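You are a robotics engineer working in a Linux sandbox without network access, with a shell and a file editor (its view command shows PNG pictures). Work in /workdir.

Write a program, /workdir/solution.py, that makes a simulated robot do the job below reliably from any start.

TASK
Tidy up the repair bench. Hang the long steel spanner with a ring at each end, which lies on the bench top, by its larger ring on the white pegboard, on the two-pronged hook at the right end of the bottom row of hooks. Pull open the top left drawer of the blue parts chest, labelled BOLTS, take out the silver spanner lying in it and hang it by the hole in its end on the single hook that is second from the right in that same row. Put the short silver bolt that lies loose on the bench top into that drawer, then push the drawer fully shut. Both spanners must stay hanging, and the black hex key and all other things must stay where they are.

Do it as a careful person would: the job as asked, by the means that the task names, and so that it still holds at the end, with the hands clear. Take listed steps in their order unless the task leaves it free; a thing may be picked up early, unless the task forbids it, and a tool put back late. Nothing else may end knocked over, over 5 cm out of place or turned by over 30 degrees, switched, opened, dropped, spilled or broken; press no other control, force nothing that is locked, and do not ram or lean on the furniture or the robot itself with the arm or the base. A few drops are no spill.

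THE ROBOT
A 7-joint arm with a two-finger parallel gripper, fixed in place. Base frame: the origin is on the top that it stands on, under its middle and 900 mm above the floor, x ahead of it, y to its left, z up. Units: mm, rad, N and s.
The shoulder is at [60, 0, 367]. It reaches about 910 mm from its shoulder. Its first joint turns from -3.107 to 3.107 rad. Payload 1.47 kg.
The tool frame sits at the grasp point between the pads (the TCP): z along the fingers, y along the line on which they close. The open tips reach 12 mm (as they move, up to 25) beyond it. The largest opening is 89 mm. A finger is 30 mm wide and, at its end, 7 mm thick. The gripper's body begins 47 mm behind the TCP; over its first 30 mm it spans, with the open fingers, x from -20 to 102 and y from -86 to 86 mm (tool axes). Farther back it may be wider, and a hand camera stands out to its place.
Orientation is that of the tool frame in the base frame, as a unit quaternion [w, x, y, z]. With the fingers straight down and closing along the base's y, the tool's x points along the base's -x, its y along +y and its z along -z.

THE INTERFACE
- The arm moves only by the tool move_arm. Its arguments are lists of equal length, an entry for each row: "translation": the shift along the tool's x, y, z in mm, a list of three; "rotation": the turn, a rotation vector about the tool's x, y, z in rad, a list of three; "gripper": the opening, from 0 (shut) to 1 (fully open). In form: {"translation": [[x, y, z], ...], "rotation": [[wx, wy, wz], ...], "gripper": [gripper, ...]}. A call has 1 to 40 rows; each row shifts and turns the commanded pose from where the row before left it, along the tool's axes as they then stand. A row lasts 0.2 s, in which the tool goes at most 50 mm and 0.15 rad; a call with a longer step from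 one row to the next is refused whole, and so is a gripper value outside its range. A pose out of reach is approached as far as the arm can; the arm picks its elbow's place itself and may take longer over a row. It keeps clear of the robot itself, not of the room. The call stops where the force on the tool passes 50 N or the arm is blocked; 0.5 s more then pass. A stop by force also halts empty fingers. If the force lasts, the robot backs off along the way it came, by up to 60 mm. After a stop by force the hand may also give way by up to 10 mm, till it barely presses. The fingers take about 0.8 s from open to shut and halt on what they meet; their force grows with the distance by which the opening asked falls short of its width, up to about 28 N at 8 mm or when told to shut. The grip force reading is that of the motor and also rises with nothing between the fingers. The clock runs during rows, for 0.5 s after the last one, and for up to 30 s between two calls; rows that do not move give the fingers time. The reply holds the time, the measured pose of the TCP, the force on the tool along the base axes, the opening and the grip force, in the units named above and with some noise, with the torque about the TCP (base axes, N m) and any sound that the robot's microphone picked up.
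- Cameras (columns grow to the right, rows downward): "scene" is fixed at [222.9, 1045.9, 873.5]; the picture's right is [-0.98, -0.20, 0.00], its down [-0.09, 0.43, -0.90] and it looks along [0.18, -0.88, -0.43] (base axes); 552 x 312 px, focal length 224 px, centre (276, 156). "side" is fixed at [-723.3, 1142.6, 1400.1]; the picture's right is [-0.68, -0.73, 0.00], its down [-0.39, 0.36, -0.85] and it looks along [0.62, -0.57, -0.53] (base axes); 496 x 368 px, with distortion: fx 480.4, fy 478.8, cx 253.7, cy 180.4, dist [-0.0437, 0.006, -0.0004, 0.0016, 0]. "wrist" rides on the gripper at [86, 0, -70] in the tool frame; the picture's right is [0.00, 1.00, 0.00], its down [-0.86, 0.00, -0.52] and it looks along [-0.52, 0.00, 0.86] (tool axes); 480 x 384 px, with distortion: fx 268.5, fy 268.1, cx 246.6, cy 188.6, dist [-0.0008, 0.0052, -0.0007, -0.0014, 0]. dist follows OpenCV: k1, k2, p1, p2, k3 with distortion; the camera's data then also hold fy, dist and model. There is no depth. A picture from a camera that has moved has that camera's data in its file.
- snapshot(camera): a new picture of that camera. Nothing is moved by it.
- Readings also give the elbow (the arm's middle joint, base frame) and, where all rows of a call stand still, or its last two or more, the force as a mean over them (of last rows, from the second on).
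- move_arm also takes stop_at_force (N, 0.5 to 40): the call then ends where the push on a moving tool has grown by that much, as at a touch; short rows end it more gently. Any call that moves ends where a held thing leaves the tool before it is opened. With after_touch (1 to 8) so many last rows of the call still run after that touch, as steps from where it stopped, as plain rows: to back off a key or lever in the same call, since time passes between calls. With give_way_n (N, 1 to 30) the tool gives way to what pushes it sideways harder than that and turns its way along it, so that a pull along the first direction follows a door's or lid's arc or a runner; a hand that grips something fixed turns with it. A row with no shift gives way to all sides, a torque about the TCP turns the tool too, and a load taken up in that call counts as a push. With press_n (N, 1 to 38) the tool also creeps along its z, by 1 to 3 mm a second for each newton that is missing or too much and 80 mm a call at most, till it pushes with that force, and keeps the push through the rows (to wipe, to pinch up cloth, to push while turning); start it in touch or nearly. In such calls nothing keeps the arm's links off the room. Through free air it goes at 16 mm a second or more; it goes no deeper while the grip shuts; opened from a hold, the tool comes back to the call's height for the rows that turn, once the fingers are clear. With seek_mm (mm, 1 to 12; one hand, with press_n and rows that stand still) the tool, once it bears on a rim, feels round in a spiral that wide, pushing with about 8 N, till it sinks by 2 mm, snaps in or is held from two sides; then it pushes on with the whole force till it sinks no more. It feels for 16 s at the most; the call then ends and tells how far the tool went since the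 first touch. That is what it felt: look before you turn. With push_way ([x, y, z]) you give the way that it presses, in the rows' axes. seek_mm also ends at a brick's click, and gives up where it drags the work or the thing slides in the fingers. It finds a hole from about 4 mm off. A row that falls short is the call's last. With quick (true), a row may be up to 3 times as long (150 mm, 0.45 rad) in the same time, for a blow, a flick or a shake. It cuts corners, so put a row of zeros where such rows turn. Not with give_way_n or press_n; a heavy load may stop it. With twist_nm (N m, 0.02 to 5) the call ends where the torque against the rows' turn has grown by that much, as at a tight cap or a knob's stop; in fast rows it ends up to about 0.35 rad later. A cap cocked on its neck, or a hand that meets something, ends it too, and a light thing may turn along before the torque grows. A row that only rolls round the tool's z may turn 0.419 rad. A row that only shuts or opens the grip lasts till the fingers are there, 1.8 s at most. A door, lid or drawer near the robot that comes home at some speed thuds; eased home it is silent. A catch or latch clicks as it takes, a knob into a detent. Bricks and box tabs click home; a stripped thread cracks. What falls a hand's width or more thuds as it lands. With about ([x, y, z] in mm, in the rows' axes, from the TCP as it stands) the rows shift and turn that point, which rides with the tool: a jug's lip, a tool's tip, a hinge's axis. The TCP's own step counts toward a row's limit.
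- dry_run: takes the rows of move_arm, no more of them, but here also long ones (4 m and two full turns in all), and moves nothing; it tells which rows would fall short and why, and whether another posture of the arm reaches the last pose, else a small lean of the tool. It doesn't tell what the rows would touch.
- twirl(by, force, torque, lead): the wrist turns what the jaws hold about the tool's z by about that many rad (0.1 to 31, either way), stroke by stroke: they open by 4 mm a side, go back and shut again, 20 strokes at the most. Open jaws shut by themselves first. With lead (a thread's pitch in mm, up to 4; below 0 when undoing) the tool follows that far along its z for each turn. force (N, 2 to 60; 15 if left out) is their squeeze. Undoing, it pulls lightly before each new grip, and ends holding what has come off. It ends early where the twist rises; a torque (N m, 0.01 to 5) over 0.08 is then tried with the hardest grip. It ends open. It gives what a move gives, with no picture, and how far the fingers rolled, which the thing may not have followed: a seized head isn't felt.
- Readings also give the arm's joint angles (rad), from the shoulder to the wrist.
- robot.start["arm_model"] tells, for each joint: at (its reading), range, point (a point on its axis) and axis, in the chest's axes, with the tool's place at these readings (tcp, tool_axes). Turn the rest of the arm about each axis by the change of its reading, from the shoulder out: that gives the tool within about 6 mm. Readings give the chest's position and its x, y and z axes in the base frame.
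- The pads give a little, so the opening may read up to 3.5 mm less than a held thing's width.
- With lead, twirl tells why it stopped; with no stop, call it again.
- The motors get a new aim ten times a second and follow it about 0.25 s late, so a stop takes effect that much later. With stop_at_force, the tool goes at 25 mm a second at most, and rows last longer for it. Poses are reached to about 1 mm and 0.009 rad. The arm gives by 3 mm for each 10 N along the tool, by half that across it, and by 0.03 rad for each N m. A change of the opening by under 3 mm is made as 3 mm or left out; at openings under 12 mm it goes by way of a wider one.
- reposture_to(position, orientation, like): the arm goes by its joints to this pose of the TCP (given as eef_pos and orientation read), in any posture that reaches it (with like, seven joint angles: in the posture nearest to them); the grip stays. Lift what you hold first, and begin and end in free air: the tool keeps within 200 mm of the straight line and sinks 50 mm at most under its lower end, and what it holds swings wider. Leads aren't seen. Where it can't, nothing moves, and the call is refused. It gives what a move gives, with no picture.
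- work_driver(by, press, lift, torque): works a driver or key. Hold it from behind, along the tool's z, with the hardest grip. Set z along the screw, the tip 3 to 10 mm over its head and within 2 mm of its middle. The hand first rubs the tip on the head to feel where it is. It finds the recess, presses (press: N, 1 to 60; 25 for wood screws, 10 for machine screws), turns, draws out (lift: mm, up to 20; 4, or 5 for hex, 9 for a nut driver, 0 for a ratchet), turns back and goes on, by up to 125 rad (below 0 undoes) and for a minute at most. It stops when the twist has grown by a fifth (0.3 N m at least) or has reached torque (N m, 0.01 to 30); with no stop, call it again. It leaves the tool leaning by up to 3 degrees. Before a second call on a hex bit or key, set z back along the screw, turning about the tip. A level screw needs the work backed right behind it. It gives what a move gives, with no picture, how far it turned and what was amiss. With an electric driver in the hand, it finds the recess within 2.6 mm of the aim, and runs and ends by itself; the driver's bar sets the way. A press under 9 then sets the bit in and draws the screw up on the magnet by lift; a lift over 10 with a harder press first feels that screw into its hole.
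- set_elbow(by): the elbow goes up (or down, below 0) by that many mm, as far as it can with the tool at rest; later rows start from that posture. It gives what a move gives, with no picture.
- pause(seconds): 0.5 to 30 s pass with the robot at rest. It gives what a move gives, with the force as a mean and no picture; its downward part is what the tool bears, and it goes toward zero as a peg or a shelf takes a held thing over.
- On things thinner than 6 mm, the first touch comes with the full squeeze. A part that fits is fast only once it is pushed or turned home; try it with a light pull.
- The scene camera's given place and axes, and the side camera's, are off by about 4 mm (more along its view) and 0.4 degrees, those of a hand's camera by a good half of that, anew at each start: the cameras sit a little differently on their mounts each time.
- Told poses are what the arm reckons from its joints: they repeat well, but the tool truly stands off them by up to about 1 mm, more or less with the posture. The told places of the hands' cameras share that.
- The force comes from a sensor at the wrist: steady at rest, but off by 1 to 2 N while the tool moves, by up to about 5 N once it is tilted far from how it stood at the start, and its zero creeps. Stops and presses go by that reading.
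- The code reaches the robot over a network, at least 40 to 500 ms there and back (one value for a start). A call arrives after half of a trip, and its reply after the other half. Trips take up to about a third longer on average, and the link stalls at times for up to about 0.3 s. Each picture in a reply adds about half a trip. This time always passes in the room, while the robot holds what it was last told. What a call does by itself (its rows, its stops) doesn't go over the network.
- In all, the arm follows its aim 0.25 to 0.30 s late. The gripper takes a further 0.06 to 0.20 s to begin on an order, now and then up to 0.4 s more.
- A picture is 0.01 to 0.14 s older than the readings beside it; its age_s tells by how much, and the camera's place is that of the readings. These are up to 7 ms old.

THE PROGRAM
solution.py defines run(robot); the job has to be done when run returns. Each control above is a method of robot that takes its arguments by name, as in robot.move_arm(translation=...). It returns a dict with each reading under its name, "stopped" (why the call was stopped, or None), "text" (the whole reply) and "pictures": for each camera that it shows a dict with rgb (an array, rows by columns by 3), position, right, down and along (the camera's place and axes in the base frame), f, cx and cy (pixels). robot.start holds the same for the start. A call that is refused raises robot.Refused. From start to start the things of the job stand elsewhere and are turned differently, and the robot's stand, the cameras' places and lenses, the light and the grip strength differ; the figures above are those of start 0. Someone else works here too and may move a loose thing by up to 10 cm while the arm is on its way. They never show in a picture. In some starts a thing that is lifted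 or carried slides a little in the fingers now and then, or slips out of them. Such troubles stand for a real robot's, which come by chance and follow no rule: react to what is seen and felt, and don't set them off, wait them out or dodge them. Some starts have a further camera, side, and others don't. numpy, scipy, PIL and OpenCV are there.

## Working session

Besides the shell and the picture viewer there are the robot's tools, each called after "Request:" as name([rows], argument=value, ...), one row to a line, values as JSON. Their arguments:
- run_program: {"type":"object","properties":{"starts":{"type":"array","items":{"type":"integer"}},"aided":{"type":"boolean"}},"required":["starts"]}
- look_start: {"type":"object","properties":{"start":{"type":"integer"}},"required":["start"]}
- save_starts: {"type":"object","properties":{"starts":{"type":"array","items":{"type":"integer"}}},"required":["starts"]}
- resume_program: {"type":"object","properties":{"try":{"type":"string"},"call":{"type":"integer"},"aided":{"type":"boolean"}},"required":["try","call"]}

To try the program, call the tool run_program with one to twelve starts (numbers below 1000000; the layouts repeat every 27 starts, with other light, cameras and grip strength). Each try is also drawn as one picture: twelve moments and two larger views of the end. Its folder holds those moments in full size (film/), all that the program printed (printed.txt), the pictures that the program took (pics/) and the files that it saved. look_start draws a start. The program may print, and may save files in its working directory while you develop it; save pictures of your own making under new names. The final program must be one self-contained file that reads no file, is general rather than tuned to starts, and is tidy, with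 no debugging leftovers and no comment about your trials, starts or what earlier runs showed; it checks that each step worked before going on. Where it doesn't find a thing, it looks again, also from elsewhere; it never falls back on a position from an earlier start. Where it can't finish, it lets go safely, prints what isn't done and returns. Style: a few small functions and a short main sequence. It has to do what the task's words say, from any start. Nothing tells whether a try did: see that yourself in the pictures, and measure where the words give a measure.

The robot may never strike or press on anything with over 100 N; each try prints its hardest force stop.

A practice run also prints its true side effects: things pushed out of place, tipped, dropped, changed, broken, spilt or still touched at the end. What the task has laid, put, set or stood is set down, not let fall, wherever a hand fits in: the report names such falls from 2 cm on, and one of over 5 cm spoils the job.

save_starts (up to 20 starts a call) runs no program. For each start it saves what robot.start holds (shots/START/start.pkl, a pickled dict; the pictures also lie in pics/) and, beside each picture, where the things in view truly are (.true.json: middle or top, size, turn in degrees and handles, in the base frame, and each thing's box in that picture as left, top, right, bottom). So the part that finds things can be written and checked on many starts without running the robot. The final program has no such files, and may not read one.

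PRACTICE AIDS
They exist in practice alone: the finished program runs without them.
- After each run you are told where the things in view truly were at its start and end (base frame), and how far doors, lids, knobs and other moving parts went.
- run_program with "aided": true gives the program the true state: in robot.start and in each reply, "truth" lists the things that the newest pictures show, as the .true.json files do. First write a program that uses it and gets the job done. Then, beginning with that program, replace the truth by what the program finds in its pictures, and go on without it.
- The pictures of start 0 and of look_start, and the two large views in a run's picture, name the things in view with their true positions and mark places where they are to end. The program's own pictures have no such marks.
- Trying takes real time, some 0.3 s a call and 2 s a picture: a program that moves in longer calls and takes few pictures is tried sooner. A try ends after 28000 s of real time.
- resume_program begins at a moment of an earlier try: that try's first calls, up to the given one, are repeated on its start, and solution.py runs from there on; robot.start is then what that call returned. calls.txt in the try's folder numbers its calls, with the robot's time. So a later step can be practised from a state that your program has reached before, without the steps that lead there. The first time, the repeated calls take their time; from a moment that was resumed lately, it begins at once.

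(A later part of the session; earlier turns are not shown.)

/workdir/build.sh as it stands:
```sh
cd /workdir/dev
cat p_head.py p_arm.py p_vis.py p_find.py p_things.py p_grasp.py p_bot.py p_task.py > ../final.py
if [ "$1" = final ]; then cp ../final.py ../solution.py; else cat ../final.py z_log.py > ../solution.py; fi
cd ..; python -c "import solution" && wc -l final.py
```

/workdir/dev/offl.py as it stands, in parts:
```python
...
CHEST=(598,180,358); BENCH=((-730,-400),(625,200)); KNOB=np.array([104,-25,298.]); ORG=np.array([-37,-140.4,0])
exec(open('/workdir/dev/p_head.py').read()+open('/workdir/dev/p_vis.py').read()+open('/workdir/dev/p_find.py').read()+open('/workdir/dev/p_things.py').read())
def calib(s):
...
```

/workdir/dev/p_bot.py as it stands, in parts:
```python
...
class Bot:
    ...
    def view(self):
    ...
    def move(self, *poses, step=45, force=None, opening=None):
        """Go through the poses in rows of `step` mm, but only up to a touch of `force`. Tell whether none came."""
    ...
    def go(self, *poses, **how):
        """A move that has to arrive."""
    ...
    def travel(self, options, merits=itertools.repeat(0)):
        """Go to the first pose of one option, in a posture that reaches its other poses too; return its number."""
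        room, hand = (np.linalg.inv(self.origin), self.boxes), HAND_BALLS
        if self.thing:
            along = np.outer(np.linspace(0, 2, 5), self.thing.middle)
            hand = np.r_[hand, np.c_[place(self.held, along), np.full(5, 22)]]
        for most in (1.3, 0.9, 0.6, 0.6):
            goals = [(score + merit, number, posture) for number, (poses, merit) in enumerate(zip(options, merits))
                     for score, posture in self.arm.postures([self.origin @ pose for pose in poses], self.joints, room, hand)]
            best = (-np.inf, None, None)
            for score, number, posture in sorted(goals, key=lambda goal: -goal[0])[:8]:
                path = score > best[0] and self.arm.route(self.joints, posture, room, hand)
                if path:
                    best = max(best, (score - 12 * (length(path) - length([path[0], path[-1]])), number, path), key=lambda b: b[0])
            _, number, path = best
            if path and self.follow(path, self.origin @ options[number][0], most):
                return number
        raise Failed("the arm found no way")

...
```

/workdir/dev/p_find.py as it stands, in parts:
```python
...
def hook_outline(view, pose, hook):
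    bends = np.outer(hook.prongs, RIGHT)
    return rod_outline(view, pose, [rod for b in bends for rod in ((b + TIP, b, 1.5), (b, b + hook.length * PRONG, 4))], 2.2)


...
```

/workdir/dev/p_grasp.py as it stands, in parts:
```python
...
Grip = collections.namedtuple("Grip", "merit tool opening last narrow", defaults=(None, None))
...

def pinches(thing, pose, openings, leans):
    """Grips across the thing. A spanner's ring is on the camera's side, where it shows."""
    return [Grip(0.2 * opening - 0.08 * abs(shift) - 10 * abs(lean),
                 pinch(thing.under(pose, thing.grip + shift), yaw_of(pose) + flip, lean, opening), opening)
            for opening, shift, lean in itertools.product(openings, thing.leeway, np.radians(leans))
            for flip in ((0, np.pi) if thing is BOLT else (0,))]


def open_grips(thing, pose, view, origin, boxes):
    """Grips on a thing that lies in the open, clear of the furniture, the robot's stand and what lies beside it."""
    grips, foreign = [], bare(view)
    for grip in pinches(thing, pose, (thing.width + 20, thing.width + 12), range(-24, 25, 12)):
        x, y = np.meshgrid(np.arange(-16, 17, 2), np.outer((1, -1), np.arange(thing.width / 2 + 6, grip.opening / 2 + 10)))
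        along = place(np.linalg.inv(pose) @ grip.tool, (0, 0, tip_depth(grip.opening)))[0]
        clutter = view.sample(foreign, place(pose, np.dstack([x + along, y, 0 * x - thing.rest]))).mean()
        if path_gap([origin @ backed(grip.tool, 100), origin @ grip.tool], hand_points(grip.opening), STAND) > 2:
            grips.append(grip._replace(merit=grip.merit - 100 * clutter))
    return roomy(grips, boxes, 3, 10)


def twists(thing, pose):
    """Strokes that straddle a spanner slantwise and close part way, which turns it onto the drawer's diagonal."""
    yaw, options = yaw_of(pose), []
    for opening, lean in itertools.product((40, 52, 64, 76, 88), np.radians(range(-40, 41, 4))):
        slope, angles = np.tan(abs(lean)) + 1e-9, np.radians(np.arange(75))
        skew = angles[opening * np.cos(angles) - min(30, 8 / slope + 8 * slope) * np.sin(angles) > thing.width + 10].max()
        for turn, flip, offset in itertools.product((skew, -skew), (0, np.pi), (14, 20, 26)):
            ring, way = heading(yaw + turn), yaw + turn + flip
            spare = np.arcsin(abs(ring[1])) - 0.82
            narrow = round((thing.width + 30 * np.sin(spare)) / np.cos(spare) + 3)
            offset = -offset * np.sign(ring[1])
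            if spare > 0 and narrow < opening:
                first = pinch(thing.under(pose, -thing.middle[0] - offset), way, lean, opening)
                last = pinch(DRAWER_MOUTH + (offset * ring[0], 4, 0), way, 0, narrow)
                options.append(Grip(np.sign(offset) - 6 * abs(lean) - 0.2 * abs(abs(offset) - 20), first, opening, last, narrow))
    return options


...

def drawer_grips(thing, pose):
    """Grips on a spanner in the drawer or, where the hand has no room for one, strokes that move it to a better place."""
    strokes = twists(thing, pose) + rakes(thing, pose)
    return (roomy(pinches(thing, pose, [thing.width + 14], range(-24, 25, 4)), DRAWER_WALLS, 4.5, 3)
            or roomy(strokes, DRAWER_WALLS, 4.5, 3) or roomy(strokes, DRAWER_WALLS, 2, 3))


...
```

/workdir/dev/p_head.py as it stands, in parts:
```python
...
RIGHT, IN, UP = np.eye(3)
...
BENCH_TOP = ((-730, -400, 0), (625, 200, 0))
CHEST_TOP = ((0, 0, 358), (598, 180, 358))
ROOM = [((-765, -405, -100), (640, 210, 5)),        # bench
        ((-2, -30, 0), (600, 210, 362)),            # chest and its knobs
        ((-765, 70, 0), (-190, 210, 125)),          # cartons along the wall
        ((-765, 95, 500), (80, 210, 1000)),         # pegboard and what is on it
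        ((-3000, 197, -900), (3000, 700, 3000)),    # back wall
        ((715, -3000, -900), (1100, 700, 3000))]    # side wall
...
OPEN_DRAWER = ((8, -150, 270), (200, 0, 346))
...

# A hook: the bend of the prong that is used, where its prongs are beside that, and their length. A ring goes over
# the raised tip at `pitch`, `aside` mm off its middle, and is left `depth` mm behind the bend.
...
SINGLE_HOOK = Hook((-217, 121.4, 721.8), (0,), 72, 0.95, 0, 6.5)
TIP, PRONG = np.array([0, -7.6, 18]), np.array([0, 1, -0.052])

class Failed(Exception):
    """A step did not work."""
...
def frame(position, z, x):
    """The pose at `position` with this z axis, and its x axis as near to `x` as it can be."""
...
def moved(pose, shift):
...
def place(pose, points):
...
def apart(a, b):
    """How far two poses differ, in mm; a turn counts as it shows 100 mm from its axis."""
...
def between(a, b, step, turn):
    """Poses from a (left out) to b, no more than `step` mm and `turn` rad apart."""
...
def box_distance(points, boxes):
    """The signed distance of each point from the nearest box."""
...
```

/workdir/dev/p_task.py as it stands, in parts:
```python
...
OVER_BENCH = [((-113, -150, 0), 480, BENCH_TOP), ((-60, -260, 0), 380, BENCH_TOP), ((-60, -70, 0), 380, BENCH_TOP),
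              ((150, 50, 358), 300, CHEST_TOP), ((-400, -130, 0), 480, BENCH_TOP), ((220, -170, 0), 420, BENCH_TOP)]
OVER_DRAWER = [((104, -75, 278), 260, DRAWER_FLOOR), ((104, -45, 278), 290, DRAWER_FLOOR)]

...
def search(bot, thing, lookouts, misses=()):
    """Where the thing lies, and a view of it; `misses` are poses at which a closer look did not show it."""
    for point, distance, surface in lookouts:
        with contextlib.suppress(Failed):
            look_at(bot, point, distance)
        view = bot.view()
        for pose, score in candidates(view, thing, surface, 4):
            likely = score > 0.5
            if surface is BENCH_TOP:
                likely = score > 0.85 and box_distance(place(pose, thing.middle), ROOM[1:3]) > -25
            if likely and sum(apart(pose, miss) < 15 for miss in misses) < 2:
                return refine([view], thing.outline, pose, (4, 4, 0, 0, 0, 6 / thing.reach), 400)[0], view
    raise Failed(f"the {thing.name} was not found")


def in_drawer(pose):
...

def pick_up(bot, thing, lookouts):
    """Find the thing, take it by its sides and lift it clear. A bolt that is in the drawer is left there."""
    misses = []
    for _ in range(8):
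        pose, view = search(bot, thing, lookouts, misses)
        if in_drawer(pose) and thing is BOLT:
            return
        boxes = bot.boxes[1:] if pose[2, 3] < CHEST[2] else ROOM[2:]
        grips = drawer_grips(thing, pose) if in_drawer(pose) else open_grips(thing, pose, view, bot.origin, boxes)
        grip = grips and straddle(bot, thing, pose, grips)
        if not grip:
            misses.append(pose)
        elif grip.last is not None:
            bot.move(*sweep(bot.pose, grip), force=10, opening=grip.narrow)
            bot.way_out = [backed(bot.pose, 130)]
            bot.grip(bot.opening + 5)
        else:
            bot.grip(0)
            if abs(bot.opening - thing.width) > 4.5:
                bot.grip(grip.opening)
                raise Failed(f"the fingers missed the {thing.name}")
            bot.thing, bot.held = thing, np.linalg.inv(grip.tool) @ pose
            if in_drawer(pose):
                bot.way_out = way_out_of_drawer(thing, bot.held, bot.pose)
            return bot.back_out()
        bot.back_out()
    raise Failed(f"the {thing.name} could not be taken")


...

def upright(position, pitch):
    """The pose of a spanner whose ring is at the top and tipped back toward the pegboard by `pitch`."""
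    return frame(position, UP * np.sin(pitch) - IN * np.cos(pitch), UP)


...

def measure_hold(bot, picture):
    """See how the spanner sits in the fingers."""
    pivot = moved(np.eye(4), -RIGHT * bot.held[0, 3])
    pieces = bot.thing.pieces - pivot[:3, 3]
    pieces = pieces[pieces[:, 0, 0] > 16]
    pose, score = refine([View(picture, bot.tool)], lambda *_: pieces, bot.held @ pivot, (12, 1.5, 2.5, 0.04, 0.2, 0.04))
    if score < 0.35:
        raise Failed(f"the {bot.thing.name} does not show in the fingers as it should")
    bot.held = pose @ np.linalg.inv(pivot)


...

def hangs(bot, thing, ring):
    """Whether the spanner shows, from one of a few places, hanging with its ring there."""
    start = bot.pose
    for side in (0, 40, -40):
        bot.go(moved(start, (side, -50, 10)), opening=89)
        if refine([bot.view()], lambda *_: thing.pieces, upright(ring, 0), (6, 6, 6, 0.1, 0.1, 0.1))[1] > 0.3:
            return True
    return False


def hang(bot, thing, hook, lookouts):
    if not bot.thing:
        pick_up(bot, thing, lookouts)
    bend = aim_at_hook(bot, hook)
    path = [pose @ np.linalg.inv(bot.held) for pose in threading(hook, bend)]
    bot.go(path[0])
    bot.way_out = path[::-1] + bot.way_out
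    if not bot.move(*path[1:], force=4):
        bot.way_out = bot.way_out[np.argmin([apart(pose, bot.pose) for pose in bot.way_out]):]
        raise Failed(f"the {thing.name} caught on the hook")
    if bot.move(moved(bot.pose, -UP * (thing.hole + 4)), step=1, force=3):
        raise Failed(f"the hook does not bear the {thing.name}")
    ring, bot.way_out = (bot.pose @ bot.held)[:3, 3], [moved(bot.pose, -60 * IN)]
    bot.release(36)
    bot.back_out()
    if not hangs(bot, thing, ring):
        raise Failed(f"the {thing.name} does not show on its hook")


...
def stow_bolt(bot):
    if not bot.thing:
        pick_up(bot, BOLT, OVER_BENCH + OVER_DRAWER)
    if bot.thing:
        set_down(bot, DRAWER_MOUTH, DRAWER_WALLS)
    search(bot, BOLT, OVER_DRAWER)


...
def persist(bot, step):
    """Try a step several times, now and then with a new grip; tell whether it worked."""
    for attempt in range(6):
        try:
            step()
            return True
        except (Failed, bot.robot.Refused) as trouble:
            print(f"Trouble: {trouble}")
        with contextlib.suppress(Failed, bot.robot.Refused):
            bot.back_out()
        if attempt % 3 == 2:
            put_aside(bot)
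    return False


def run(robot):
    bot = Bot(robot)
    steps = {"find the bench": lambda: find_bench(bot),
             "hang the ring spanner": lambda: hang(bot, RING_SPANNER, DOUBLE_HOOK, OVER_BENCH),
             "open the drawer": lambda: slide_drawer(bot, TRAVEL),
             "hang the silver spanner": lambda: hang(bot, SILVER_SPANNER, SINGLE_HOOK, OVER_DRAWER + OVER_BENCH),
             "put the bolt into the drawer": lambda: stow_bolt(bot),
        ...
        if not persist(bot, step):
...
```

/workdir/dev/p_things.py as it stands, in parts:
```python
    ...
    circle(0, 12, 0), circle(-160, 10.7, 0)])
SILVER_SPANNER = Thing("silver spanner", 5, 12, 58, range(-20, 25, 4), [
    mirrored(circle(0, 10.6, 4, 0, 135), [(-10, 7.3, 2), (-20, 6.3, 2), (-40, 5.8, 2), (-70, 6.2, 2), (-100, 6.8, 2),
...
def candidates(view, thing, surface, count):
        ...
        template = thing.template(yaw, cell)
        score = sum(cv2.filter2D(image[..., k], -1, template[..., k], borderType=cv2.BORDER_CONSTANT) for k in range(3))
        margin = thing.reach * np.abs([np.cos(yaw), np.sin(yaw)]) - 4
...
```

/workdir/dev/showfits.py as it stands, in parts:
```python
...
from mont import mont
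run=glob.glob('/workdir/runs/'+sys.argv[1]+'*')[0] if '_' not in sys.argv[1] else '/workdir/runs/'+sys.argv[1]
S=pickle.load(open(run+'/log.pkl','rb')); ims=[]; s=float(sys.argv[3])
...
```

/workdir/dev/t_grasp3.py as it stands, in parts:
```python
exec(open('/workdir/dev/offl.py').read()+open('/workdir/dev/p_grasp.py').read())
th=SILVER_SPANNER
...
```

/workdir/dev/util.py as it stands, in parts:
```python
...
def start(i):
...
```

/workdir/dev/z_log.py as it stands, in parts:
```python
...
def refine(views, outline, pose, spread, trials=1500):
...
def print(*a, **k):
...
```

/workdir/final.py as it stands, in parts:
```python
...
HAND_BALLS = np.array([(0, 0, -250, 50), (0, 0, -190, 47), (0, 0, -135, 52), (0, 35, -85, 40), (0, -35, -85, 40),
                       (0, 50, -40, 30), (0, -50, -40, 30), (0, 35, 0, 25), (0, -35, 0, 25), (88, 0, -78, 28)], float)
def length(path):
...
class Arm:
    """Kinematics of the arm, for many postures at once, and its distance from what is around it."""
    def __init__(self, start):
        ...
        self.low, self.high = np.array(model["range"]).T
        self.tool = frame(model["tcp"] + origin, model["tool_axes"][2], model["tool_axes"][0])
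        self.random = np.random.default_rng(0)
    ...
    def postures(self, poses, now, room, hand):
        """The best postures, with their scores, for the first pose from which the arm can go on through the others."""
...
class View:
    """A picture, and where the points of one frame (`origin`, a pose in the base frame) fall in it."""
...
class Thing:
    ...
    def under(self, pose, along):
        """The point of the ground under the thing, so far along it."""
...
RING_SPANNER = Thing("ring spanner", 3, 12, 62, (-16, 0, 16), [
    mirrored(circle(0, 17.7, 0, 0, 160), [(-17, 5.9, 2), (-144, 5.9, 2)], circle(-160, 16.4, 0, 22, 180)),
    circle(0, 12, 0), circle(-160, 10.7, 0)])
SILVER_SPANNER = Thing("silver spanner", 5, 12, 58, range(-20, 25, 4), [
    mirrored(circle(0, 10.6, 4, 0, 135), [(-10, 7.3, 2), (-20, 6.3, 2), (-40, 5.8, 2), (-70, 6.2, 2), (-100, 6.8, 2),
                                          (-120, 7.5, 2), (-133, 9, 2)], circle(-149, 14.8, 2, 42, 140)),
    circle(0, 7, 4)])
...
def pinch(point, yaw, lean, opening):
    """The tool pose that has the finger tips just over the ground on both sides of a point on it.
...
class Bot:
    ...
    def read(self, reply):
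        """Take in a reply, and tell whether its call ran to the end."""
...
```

```bash
cd /workdir; python - <<'E'
s=open('dev/p_head.py').read()
a=s.index('# A hook:'); b=s.index('TIP, PRONG')
s=s[:a]+'''# A hook: the middle between the bends of its prongs, how far they are to each side of it, and their length.
# A ring goes over the raised tip at one of the `tilts` to it, and is left `depth` mm behind the bend.
Hook = collections.namedtuple("Hook", "bend spread length tilts depth")
DOUBLE_HOOK = Hook(np.array([37, 111.3, 722.4]), 11, 82, (0.4, 0.58), 25)
SINGLE_HOOK = Hook(np.array([-217, 121.4, 721.8]), 0, 72, (0.12, 0.24, 0.36), 6.5)
'''+s[b:]
open('dev/p_head.py','w').write(s)
s=open('dev/p_find.py').read()
s=s.replace("np.outer(hook.prongs, RIGHT)","np.outer(np.unique((-hook.spread, hook.spread)), RIGHT)")
open('dev/p_find.py','w').write(s)
s=open('dev/p_arm.py').read()
s=s.replace('''        self.tool = frame(model''','''        self.low[3] = 0.65  # the elbow stays a little bent
        self.tool = frame(model''')
open('dev/p_arm.py','w').write(s)
s=open('dev/p_task.py').read()
a=s.index('def upright'); b=s.index('def measure_hold')
s=s[:a]+'''def upright(position, pitch=0, swing=0, tilt=0):
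    """A spanner with its ring at the top. The ring's axis is raised by `pitch`; the shank is swung to the right round
    that axis and then lowered by `tilt`."""
    pose = frame(position, UP * np.sin(pitch) - IN * np.cos(pitch), UP)
    pose[:3, :3] = pose[:3, :3] @ Rotation.from_euler("ZY", (swing, -tilt)).as_matrix()
    return pose


def threading(hook, bend, side, swing, tilt):
    """The poses that take a ring down over the tip of the prong on that side, round its bend and along it."""
    bend, steep, swing = bend + 1.25 * side * hook.spread * RIGHT, np.arctan2(TIP[2], -TIP[1]), side * swing
    return [upright(bend + 1.7 * TIP, steep, swing, tilt), upright(bend + 0.35 * TIP, steep, swing, tilt),
            upright(bend + (0, 0.7, 1.2), 0.6, swing), upright(bend + 5 * PRONG, 0.3, swing),
            upright(bend + 6 * PRONG, 0.25), upright(bend + hook.depth * PRONG, 0.06)]


def stations(hook, side):
    """Where the ring is while the hook is looked at from both sides."""
    return [upright(hook.bend + TIP + (way * (50 + hook.spread), -55, 15)) for way in (-side, side)]


'''+s[b:]
open('dev/p_task.py','w').write(s)
E
sh build.sh; cat > dev/t_plan.py <<'E'
import sys; sys.path.insert(0,'/workdir/dev'); sys.path.insert(0,'/workdir')
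from util import start
import time
exec(open('/workdir/final.py').read())
np.set_printoptions(precision=2,suppress=True,linewidth=160)
ORG=np.array([-37,-140.4,0])
def table(i,thing,hook,grips):
    s,B,th=start(i); C=moved(B,B[:3,:3]@ORG); arm=Arm(s); room=(np.linalg.inv(C),ROOM+[OPEN_DRAWER]); now=np.array(s['joint angles'])
    side=np.sign(room[0][0,3]-hook.bend[0]); print(i,thing.name,side)
    for lean,along in grips:
        P=frame((0,0,thing.rest),UP,RIGHT); held=np.linalg.inv(pinch(thing.under(P,along),0,np.radians(lean),26))@P; inv=np.linalg.inv(held)
        hand=np.r_[HAND_BALLS,np.c_[place(held,np.outer(np.linspace(0,2,5),thing.middle)),np.full(5,22)]]
        print('  ',lean,along,end=': ')
        for swing in (0,.5,.95):
            r=[arm.postures([C@p@inv for p in stations(hook,side)+threading(hook,hook.bend,side,swing,t)],now,room,hand) for t in hook.tilts]
            print(*['%3d'%x[0][0] if x else '  -' for x in r],end=' | ')
        print(flush=True)
if __name__=='__main__':
  for i in (0,3): table(i,SILVER_SPANNER,SINGLE_HOOK,[(0,58),(0,78),(-8,58),(-8,74),(-16,58),(-16,70),(-24,58),(-24,70)])
  for i in (1,2,4,9): table(i,SILVER_SPANNER,SINGLE_HOOK,[(8,58),(0,58),(-12,70),(-24,66)])
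  for i in (0,2): table(i,RING_SPANNER,DOUBLE_HOOK,[(12,62),(0,62),(-12,62)])
E
timeout 560 python dev/t_plan.py
```

```text
1055 final.py
0 silver spanner 1.0
   0 58:   -   -   - |   -   -   - |   -   -   - | 
   0 78:   -   -   - |   -   -   - |   -   -   - | 
   -8 58:   -   -   - |   -   -   - |   -   -  -7 | 
   -8 74:   -   -   - |   -   -   - |   -   -   9 | 
   -16 58:   -   -   - |   -   -  16 |   - -20   7 | 
   -16 70:   -   -   - |   -   -  30 |   -  10  11 | 
   -24 58:   -   -   - |   -  12  31 | -25   9   9 | 
   -24 70:   -   -   - |   -  31  31 |   1  14  13 | 
3 silver spanner 1.0
   0 58:   -   -   - |   -   -   - |   -   -   - | 
   0 78:   -   -   - |   -   -   - |   -   -   - | 
   -8 58:   -   -   - |   -   -   - |   -   -   1 | 
   -8 74:   -   -   - |   -   -  -2 |   -   -   9 | 
   -16 58:   -   -   - |   -   -  32 |   -  -9   6 | 
   -16 70:   -   -   - |   -   -  32 |   -  10  10 | 
   -24 58:   -   -   - |   -  31  31 | -14   9   9 | 
   -24 70:   -   -   - |   -  31  31 |  13  14  13 | 
1 silver spanner -1.0
   8 58:   8  18  18 |   0  -4 -10 |   -   -   - | 
   0 58:  21  24  26 |  -9 -14   - |   -   -   - | 
   -12 70:  22  26  27 |   -   -   - |   -   -   - | 
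   -24 66:  25  27  27 |   -   -   - |   -   -   - | 
2 silver spanner -1.0
   8 58:  15  28  40 |   9  20  30 |  -5   0   5 | 
   0 58:  33  45  51 |  24  34  42 |   4   9  13 | 
   -12 70:  50  50  50 |  50  49  49 |  23  25  26 | 
   -24 66:  49  49  49 |  39  37  34 |  20  19  14 | 
4 silver spanner -1.0
   8 58:   6  20  31 |   0  11  21 | -14  -7  -3 | 
   0 58:  24  36  42 |  15  25  32 |  -5   0   2 | 
   -12 70:  36  39  41 |  35  31  24 |   5   0  -6 | 
   -24 66:  22  22  21 |  16  11  -3 | -14 -14 -19 | 
9 silver spanner -1.0
   8 58:   9  22  33 |   3  14  22 | -12  -6  -1 | 
   0 58:  26  37  42 |  17  27  34 |  -3   1   4 | 
   -12 70:  29  29  30 |  29  32  32 |  12  14  14 | 
   -24 66:   8   9  12 |   0  -1  11 |   3   9   9 | 
0 ring spanner 1.0
   12 62:  31  31 |  25  31 |  10  24 | 
   0 62:  32  32 |  32  32 |  30  31 | 
   -12 62:  32  32 |  32  32 |  32  31 | 
2 ring spanner -1.0
   12 62:   -   - |   -   - |   -   - | 
   0 62:   -  10 |  47  51 |  28  30 | 
   -12 62:  -3  53 |  53  53 |  38  37 | 
```

```bash
cd /workdir; python - <<'E'
s=open('dev/p_task.py').read()
a=s.index('def stations'); b=s.index('def hangs')
s=s[:a]+'''def stations(hook, side):
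    """Where the ring is while the hook is looked at from both sides."""
    return [upright(hook.bend + TIP + (way * (50 + hook.spread), -55, 15)) for way in (-side, side)]


def carrying(bot, poses, step):
    """The tool poses that take the held spanner through the poses, in steps of `step` mm at its ring."""
    poses = [bot.pose @ bot.held, *poses]
    return [pose @ np.linalg.inv(bot.held) for a, b in zip(poses, poses[1:]) for pose in between(a, b, step, step / 70)]


def see_hold(bot):
    """See how the spanner sits in the fingers, and return that view."""
    picture, pivot = bot.picture(), moved(np.eye(4), -RIGHT * bot.held[0, 3])
    pieces = bot.thing.pieces - pivot[:3, 3]
    pieces = pieces[pieces[:, 0, 0] > 16]
    pose, score = refine([View(picture, bot.tool)], lambda *_: pieces, bot.held @ pivot, (12, 1.5, 2.5, 0.04, 0.2, 0.04))
    if score < 0.4:
        raise Failed(f"the {bot.thing.name} does not show in the fingers as it should")
    bot.held = pose @ np.linalg.inv(pivot)
    return View(picture, bot.origin)


def see_hook(views, hook, bend, near):
    spread = (near, near, min(near, 6), 0, 0, 0.02)
    pose, score = refine(views, functools.partial(hook_outline, hook=hook), moved(np.eye(4), bend), spread, 3000)
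    if score < 0.33:
        raise Failed("the hook does not show")
    return pose[:3, 3]


def aim_at_hook(bot, hook):
    """Look at the hook and the held ring from both sides, then from over the tip; return the ring's way onto the hook."""
    side = np.sign(np.linalg.inv(bot.origin)[0, 3] - hook.bend[0])
    ways = list(itertools.product((0, 0.5, 0.95), hook.tilts))
    options = [stations(hook, side) + threading(hook, hook.bend, side, *way) for way in ways]
    way = ways[bot.travel([poses @ np.linalg.inv(bot.held) for poses in options], [-10 * swing - 100 * tilt for swing, tilt in ways])]
    views = [see_hold(bot)]
    bot.go(stations(hook, side)[1] @ np.linalg.inv(bot.held), step=20)
    views.append(see_hold(bot))
    bend = see_hook(views, hook, hook.bend, 14)
    over = threading(hook, bend, side, *way)[0]
    bot.way_out = carrying(bot, [moved(over, -40 * IN)], 8)[::-1]
    bot.go(*carrying(bot, [moved(over, -40 * IN), over], 8))
    views.append(see_hold(bot))
    return threading(hook, see_hook(views, hook, bend, 3), side, *way)


'''+s[b:]
a=s.index('def hang('); b=s.index('    if bot.move(moved(bot.pose, -UP * (thing.hole')
s=s[:a]+'''def hang(bot, thing, hook, lookouts):
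    """Hang a spanner by its ring. For a far hook it is taken with the hand leaning back, which gains reach."""
    if not bot.thing:
        far = np.linalg.norm(place(bot.origin, hook.bend) - bot.arm.points[0]) > 680
        pick_up(bot, thing, lookouts, -0.42 if far else 0)
    path = carrying(bot, aim_at_hook(bot, hook), 2)
    bot.way_out = path[::-1] + bot.way_out
    if not bot.move(*path, force=4) or apart(bot.pose, path[-1]) > 4:
        del bot.way_out[:np.argmin([apart(pose, bot.pose) for pose in path[::-1]])]
        raise Failed(f"the {thing.name} caught on the hook")
'''+s[b:]
s=s.replace("def pick_up(bot, thing, lookouts):","def pick_up(bot, thing, lookouts, lean=0):")
s=s.replace("drawer_grips(thing, pose) if in_drawer(pose) else open_grips(thing, pose, view, bot.origin, boxes)","drawer_grips(thing, pose, lean) if in_drawer(pose) else open_grips(thing, pose, lean, view, bot.origin, boxes)")
a=s.index("            likely = score > 0.5"); b=s.index('    raise Failed(f"the {thing.name} was not found")')
s=s[:a]+'''            if surface is BENCH_TOP and (score < 0.8 or box_distance(place(pose, thing.middle), ROOM[1:3]) < -25):
                continue
            pose, score = refine([view], thing.outline, pose, (4, 4, 0, 0, 0, 6 / thing.reach), 400)
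            if score > 0.45 and sum(apart(pose, miss) < 15 for miss in misses) < 2:
                return pose, view
'''+s[b:]
s=s.replace('''              ((150, 50, 358), 300, CHEST_TOP), ((-400''','''              ((-400''').replace('''OVER_DRAWER = [''','''OVER_CHEST = [((150, 50, 358), 300, CHEST_TOP)]
OVER_DRAWER = [''')
s=s.replace("DOUBLE_HOOK, OVER_BENCH)","DOUBLE_HOOK, OVER_BENCH + OVER_CHEST)").replace("SINGLE_HOOK, OVER_DRAWER + OVER_BENCH)","SINGLE_HOOK, OVER_DRAWER + OVER_CHEST + OVER_BENCH)").replace("BOLT, OVER_BENCH + OVER_DRAWER)","BOLT, OVER_BENCH + OVER_DRAWER + OVER_CHEST)")
s=s.replace("for attempt in range(6):","for attempt in range(8):").replace("if attempt % 3 == 2:","if attempt % 2:")
open('dev/p_task.py','w').write(s)

s=open('dev/p_grasp.py').read()
s=s.replace('''def pinches(thing, pose, openings, leans):
    """Grips across the thing. A spanner's ring is on the camera's side, where it shows."""
    return [Grip(0.2 * opening - 0.08 * abs(shift) - 10 * abs(lean),''','''def pinches(thing, pose, wanted, openings, leans):
    """Grips across the thing, best with the `wanted` lean. A spanner's ring is on the camera's side, where it shows."""
    return [Grip(0.2 * opening - 0.12 * abs(shift) - 20 * abs(lean - wanted),''')
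s=s.replace("def open_grips(thing, pose, view,","def open_grips(thing, pose, wanted, view,").replace("pinches(thing, pose, (thing","pinches(thing, pose, wanted, (thing")
s=s.replace("def twists(thing, pose):","def twists(thing, pose, ring_forward):")
s=s.replace("options.append(Grip(np.sign(offset) - 6 * abs(lean) - 0.2 * abs(abs(offset) - 20), first, opening, last, narrow))","""merit = 3 * ((offset > 0) == ring_forward) - 6 * abs(lean) - 0.2 * abs(abs(offset) - 20)
                options.append(Grip(merit, first, opening, last, narrow))""")
s=s.replace("def drawer_grips(thing, pose):","def drawer_grips(thing, pose, wanted):").replace("strokes = twists(thing, pose) +","strokes = twists(thing, pose, wanted >= 0) +").replace("pinches(thing, pose, [thing","pinches(thing, pose, wanted, [thing")
s=s.replace("/ np.cos(spare) + 3)","/ np.cos(spare) + 3.5)").replace("> thing.width + 10]","> thing.width + 9]").replace("[thing.width + 14]","[thing.width + 13]")
open('dev/p_grasp.py','w').write(s)

s=open('dev/p_things.py').read()
s=s.replace("5, 12, 58, range(-20, 25, 4)","5, 13, 66, range(-28, 13, 4)").replace("borderType=cv2.BORDER_CONSTANT) for k","borderType=cv2.BORDER_REPLICATE) for k")
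open('dev/p_things.py','w').write(s)
s=open('dev/p_bot.py').read()
s=s.replace('''            best = (-np.inf, None, None)
''','''            if not goals:
                break
            best = (-np.inf, None, None)
''')
open('dev/p_bot.py','w').write(s)
E
sh build.sh; python dev/t_things2.py
cat > dev/rep.py <<'E'
"""short report of a run: rep.py 010_start0 [all]"""
import sys,re,glob
for run in sorted(glob.glob('/workdir/runs/'+sys.argv[1])):
    print('==',run.split('/')[-1]); L=open(run+'/dbg.txt').read().splitlines(); n='0'; out=[]
    for l in L:
        m=re.match(r'(\d+) \d+s',l)
        if m: n=m.group(1)
        m=re.match(r'\s+FIT#(\d+) (\w+)<\S* score (\S+)',l)
        if m: out.append(f"{ {'__init__':'i','fit':'B','search':'S','sight':'s','see_hold':'h','see_hook':'K','hangs':'H','see_drawer':'D'}.get(m.group(2),m.group(2))}{m.group(3).replace('0.','.')}")
        if l.startswith(('PRINT','REFUSED')): out.append(f'\n  [{n}] {l[:110]}\n ')
        if 'reach' in l or ('stopped' in l and 'as much as was asked' not in l and 'force on the tool changed' not in l): out.append('\n  '+l[:230]+'\n ')
    print(' ',*out,L[-1])
E
```

```text
1068 final.py
007_start2 | survey [-1  0  1] 1.22/0.63 1.08/0.52 0.98/0.57 | bolt [0 0 1] 1.33/0.85 1.03/0.53 1.01/0.52 | in [0 1 0] 0.90/0.96 0.41/0.36 0.28/0.04 | ring [-1 -1  0] 1.48/0.72 0.00/0.71
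007_start4 | survey [-1 10 -8] 1.16/0.55 1.10/0.71 1.00/0.43 | bolt [ 1  1 -1] 1.23/0.86 1.07/0.56 1.06/0.53 | in [1 1 0] 0.86/0.89 0.27/0.39 0.27/0.05 | ring [0 0 0] 1.49/0.73 0.00/0.69
007_start5 | survey [ 1  3 -1] 1.13/0.62 1.02/0.45 1.00/0.58 | bolt [0 0 1] 1.15/0.69 1.03/0.47 0.94/0.43 | in [-3  0  0] 0.66/0.76 0.33/0.39 0.28/0.05 | ring [0 0 0] 1.42/0.68 0.00/0.69
007_start9 | survey [ 0  0 -4] 1.21/0.59 1.09/0.64 1.04/0.45 | bolt [-1  0  2] 1.41/0.86 1.06/0.55 1.05/0.52 | in [-2  0 -1] 0.88/0.94 0.29/0.21 0.25/0.30 | ring [-1  0  0] 1.52/0.71 0.00/0.70
008_start12 | survey [ 1  3 10] 1.11/0.57 1.01/0.67 0.99/0.57 | bolt [1 2 3] 1.22/0.77 1.11/0.62 0.83/0.50 | in [2 1 0] 0.68/0.82 0.27/0.20 0.16/0.14 | ring [ 1 -1  0] 1.45/0.68 0.00/0.70
008_start13 | survey [0 0 0] 1.33/0.66 1.04/0.44 0.95/0.55 | bolt [0 1 0] 1.25/0.75 1.02/0.42 0.84/0.61 | in [-1  1 -2] 0.67/0.69 0.34/0.34 0.14/0.12 | ring [ 0  0 -1] 1.50/0.71 0.00/0.68
008_start15 | survey [ 0 -2 -2] 1.23/0.72 1.05/0.49 1.04/0.69 | bolt [1 0 0] 1.33/0.92 1.10/0.45 1.03/0.51 | in [ 1  2 -1] 0.82/0.93 0.29/0.36 0.27/0.19 | ring [-1  0  0] 1.47/0.71 0.00/0.72
008_start17 | survey [ 0 -2 -1] 1.42/0.85 1.07/0.68 0.98/0.40 | bolt [-1  0  2] 1.39/1.03 1.03/0.48 1.02/0.54 | in [-2  1  0] 0.71/0.79 0.34/0.38 0.29/0.10 | ring [ 0 -1  0] 1.56/0.70 0.00/0.71
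008_start18 | survey [ 0 -1  4] 1.11/0.67 0.93/0.57 0.87/0.43 | bolt [ 0  0 -3] 1.21/0.77 1.02/0.45 0.99/0.49 | in [1 0 0] 0.65/0.75 0.32/0.34 0.19/0.24 | ring [-1 -1  0] 1.40/0.67 0.00/0.69
008_start19 | survey [1 0 1] 1.13/0.58 0.96/0.41 0.96/0.65 | bolt [ 1 -1 -3] 1.17/0.70 1.01/0.39 0.71/0.40 | in [-1  0 -1] 0.64/0.75 0.34/0.36 0.29/0.05 | ring [1 0 0] 1.45/0.68 0.00/0.69
008_start21 | survey [-1  0 -1] 1.26/0.72 1.05/0.45 1.04/0.64 | bolt [1 0 0] 1.29/0.82 1.08/0.48 1.00/0.49 | in [-2  2 -1] 0.89/0.98 0.26/0.45 0.23/0.04 | ring [1 0 0] 1.50/0.70 0.00/0.70
008_start22 | survey [ 0 -2 -1] 1.16/0.59 1.03/0.44 0.94/0.53 | bolt [2 0 0] 1.24/0.75 1.07/0.44 1.04/0.48 | in [ 2 -1  1] 0.63/0.73 0.33/0.15 0.18/0.19 | ring [ 0 -1  1] 1.48/0.71 0.00/0.72
008_start23 | survey [1 1 0] 1.36/0.78 1.01/0.39 0.96/0.50 | bolt [1 0 3] 1.41/0.92 0.85/0.43 0.84/0.55 | in [0 0 0] 0.73/0.76 0.29/0.43 0.27/0.04 | ring [ 2 -1  0] 1.52/0.71 0.00/0.69
008_start24 | survey [-1 -1  1] 1.33/0.66 1.02/0.65 1.01/0.46 | bolt [ 1 -1 -1] 1.32/0.69 1.06/0.52 1.04/0.52 | in [0 0 0] 0.72/0.76 0.32/0.44 0.28/0.09 | ring [-1 -1  1] 1.49/0.68 0.00/0.65
008_start26 | survey [ 0 -1  2] 1.24/0.68 1.03/0.46 0.99/0.56 | bolt [-1  1 -2] 1.33/0.81 1.11/0.52 0.96/0.44 | in [ 1  1 -1] 0.90/0.89 0.30/0.31 0.24/0.03 | ring [ 1  0 -1] 1.53/0.71 0.00/0.71
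```

Request:
run_program(starts=[0,1], aided=true)

```text
start 0: the program ran to its end; ended at 307 s after 124 calls; force stops 0; side effects: none; picture: runs/010_start0/film.png
truly, at the start (base frame, mm): 19 mm ring spanner middle [339.0, 298.0, 3.0], turned -135.0 degrees; bottom right pegboard hook top [532.0, 8.0, 723.0], turned -135.0 degrees; bolts drawer middle [442.0, 4.0, 297.0], slid to 0.0 (shut 0.0, open 120.0); bottom third pegboard hook top [717.0, 182.0, 723.0], turned -135.0 degrees; axle bolt middle [369.0, 429.0, 9.0], turned 95.0 degrees; inner tube box middle [657.0, 121.0, 588.0], turned -135.0 degrees; 13 mm ring spanner middle [537.0, 3.0, 854.0], turned -135.0 degrees; nuts drawer middle [304.0, -134.0, 297.0], slid to 0.0 (shut 0.0, open 120.0); caps drawer middle [442.0, 4.0, 207.0], slid to 0.0 (shut 0.0, open 120.0); 15 mm ring spanner middle [663.0, 129.0, 848.0], turned -135.0 degrees; brake pads box middle [742.0, 206.0, 558.0], turned -135.0 degrees; links drawer middle [304.0, -134.0, 207.0], slid to 0.0 (shut 0.0, open 120.0)
truly, at the end (base frame, mm): 19 mm ring spanner middle [526.0, 1.0, 633.0], turned 46.0 degrees; bottom right pegboard hook top [532.0, 8.0, 723.0], turned -135.0 degrees; bolts drawer middle [357.0, 88.0, 297.0], slid to 120.0 (shut 0.0, open 120.0); spanner middle [398.0, -20.0, 364.0], turned 136.0 degrees; bottom third pegboard hook top [717.0, 182.0, 723.0], turned -135.0 degrees; axle bolt middle [369.0, 429.0, 9.0], turned 95.0 degrees; bolts drawer top [343.0, 103.0, 278.0], turned -135.0 degrees; nuts drawer middle [304.0, -134.0, 297.0], slid to 0.0 (shut 0.0, open 120.0); inner tube box middle [657.0, 121.0, 588.0], turned -135.0 degrees; 13 mm ring spanner middle [537.0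, 3.0, 854.0], turned -135.0 degrees; caps drawer middle [442.0, 4.0, 207.0], slid to 0.0 (shut 0.0, open 120.0); links drawer middle [304.0, -134.0, 207.0], slid to 0.0 (shut 0.0, open 120.0); brake pads box middle [742.0, 206.0, 558.0], turned -135.0 degrees; 15 mm ring spanner middle [663.0, 129.0, 848.0], turned -135.0 degrees; washers drawer middle [166.0, -272.0, 297.0], slid to 0.0 (shut 0.0, open 120.0)
truly, parts that move: bolts drawer slides from 0 (shut) to 120 (open) mm: 0 at the start, 0 to 120 on the way, 120 at the end; nuts drawer slides from 0 (shut) to 120 (open) mm: 0 at the start, 0 to 0 on the way, 0 at the end; caps drawer slides from 0 (shut) to 120 (open) mm: 0 at the start, 0 to 0 on the way, 0 at the end; links drawer slides from 0 (shut) to 120 (open) mm: 0 at the start, 0 to 0 on the way, 0 at the end; spokes drawer slides from 0 (shut) to 120 (open) mm: 0 at the start, 0 to 0 on the way, 0 at the end; spacers drawer slides from 0 (shut) to 120 (open) mm: 0 at the start, 0 to 0 on the way, 0 at the end; pads drawer slides from 0 (shut) to 120 (open) mm: 0 at the start, 0 to 0 on the way, 0 at the end; bearings drawer slides from 0 (shut) to 120 (open) mm: 0 at the start, 0 to 0 on the way, 0 at the end
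Trouble: the arm found no way
Trouble: the arm found no way
Trouble: the arm found no way
Trouble: the arm found no way
Trouble: the arm found no way
Trouble: the arm found no way
Trouble: the arm found no way
Trouble: the arm found no way
Not done: hang the silver spanner; put the bolt into the drawer; shut the drawer

start 1: the program ran to its end; ended at 161 s after 95 calls; force stops 0; side effects: none; picture: runs/010_start1/film.png
truly, at the start (base frame, mm): 19 mm ring spanner middle [300.0, 79.0, 3.0], turned 0.0 degrees; bottom right pegboard hook top [368.0, 421.0, 723.0], turned 0.0 degrees; bolts drawer middle [435.0, 360.0, 297.0], slid to 0.0 (shut 0.0, open 120.0); spanner middle [436.0, 335.0, 284.0], turned 0.0 degrees; bottom third pegboard hook top [114.0, 428.0, 723.0], turned 0.0 degrees; axle bolt middle [257.0, 264.0, 9.0], turned -26.0 degrees; inner tube box middle [200.0, 429.0, 588.0], turned 0.0 degrees
truly, at the end (base frame, mm): 19 mm ring spanner middle [358.0, 424.0, 633.0], turned 177.0 degrees; bottom right pegboard hook top [368.0, 421.0, 723.0], turned 0.0 degrees; bolts drawer middle [435.0, 240.0, 297.0], slid to 120.0 (shut 0.0, open 120.0); bottom third pegboard hook top [114.0, 428.0, 723.0], turned 0.0 degrees; axle bolt middle [257.0, 264.0, 9.0], turned -26.0 degrees; bolts drawer top [435.0, 220.0, 278.0], turned 0.0 degrees; caps drawer middle [435.0, 360.0, 207.0], slid to 0.0 (shut 0.0, open 120.0); nuts drawer middle [630.0, 360.0, 297.0], slid to 0.0 (shut 0.0, open 120.0); cross screwdriver middle [480.0, -20.0, 15.0], turned 10.0 degrees; links drawer middle [630.0, 360.0, 207.0], slid to 0.0 (shut 0.0, open 120.0); spokes drawer middle [435.0, 360.0, 117.0], slid to 0.0 (shut 0.0, open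 120.0); pads drawer middle [630.0, 360.0, 117.0], slid to 0.0 (shut 0.0, open 120.0)
truly, parts that move: bolts drawer slides from 0 (shut) to 120 (open) mm: 0 at the start, 0 to 120 on the way, 120 at the end; caps drawer slides from 0 (shut) to 120 (open) mm: 0 at the start, 0 to 0 on the way, 0 at the end; spokes drawer slides from 0 (shut) to 120 (open) mm: 0 at the start, 0 to 0 on the way, 0 at the end; nuts drawer slides from 0 (shut) to 120 (open) mm: 0 at the start, 0 to 0 on the way, 0 at the end; links drawer slides from 0 (shut) to 120 (open) mm: 0 at the start, 0 to 0 on the way, 0 at the end; pads drawer slides from 0 (shut) to 120 (open) mm: 0 at the start, 0 to 0 on the way, 0 at the end; spacers drawer slides from 0 (shut) to 120 (open) mm: 0 at the start, 0 to 0 on the way, 0 at the end; bearings drawer slides from 0 (shut) to 120 (open) mm: 0 at the start, 0 to 0 on the way, 0 at the end
Trouble: the drawer's front does not show
Trouble: the drawer's front does not show
Trouble: the drawer's front does not show
Trouble: the drawer's front does not show
Trouble: the drawer's front does not show
Trouble: the drawer's front does not show
Trouble: the drawer's front does not show
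Trouble: the drawer's front does not show
Not done: open the drawer; hang the silver spanner; put the bolt into the drawer; shut the drawer
```

```bash
cd /workdir; python dev/rep.py '010_*'
```

```text
== 010_start0
  i1.48 B.46 B.37 S.62 s.66 s.64 h1.09 h1.05 K.58 h1.01 K.55 H.99 D.79 D.49 D.45 S.81 s.60 s.58 S.90 s.92 s.89 
  [73] REFUSED reposture_to it found no way there; nothing moved [1.21, 0.82, -0.93, 0.9, -1.21, 1.3, 1.56]
  
  [73] REFUSED reposture_to it found no way there; nothing moved [1.15, 0.77, -0.76, 0.9, -1.35, 1.36, 1.57]
  
  [73] REFUSED reposture_to it found no way there; nothing moved [1.15, 0.77, -0.77, 0.9, -1.33, 1.36, 1.57]
  
  [73] REFUSED reposture_to it found no way there; nothing moved [1.14, 0.77, -0.75, 0.9, -1.35, 1.36, 1.57]
  
  [73] PRINT Trouble: the arm found no way
  
  [73] REFUSED reposture_to it found no way there; nothing moved [1.15, 0.77, -0.76, 0.9, -1.34, 1.36, 1.57]
  
  [73] REFUSED reposture_to it found no way there; nothing moved [1.15, 0.77, -0.78, 0.9, -1.33, 1.35, 1.57]
  
  [73] REFUSED reposture_to it found no way there; nothing moved [1.16, 0.78, -0.78, 0.9, -1.33, 1.35, 1.57]
  
  [73] REFUSED reposture_to it found no way there; nothing moved [1.15, 0.77, -0.78, 0.9, -1.33, 1.35, 1.57]
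  
  [73] PRINT Trouble: the arm found no way
  S.15 S.19 S.11 S.10 S.14 S.20 S.12 S.07 S.26 S.58 
  [85] PRINT Trouble: the arm found no way
  S.16 S.19 S.10 S.11 S.15 S.20 S.12 S.07 S.26 S.58 
  [91] PRINT Trouble: the arm found no way
  S.15 S.20 S.08 S.10 S.14 S.20 S.11 S.07 S.25 S.59 
  [97] PRINT Trouble: the arm found no way
  S.14 S.20 S.12 S.08 S.13 S.20 S.12 S.06 S.26 S.58 
  [103] PRINT Trouble: the arm found no way
  S.16 S.19 S.11 S.10 S.14 S.19 S.11 S.07 S.26 S.61 
  [109] PRINT Trouble: the arm found no way
  S.15 S.20 S.10 S.07 S.13 S.19 S.11 S.05 S.26 S.58 
  [115] PRINT Trouble: the arm found no way
  
  [115] PRINT Not done: hang the silver spanner; put the bolt into the drawer; shut the drawer
  cpu 81.138704509
== 010_start1
  i1.47 B.58 B.47 S.68 s.65 s.62 
  [18] REFUSED reposture_to it found no way there; nothing moved [1.5, -0.58, -1.31, 2.17, -1.58, 0.01, -1.43]
  
  [18] REFUSED reposture_to it found no way there; nothing moved [1.38, -0.37, -1.25, 2.18, -1.52, 0.01, -1.16]
  
  [19] REFUSED reposture_to it found no way there; nothing moved [1.51, -0.5, -1.15, 2.12, -1.43, -0.0, -1.26]
  h.86 h.99 K.49 h.77 K.43 H.93 D.78 D.44 D.20 D.26 D.21 
  [49] PRINT Trouble: the drawer's front does not show
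  D.20 D.27 D.22 
  [55] PRINT Trouble: the drawer's front does not show
  D.23 D.25 D.22 
  [61] PRINT Trouble: the drawer's front does not show
  D.21 D.26 D.21 
  [67] PRINT Trouble: the drawer's front does not show
  D.21 D.26 D.20 
  [73] PRINT Trouble: the drawer's front does not show
  D.20 D.26 D.22 
  [79] PRINT Trouble: the drawer's front does not show
  D.21 D.25 D.21 
  [85] PRINT Trouble: the drawer's front does not show
  D.19 D.24 D.19 
  [91] PRINT Trouble: the drawer's front does not show
  
  [91] PRINT Not done: open the drawer; hang the silver spanner; put the bolt into the drawer; shut the drawer
  cpu 28.606103469
```

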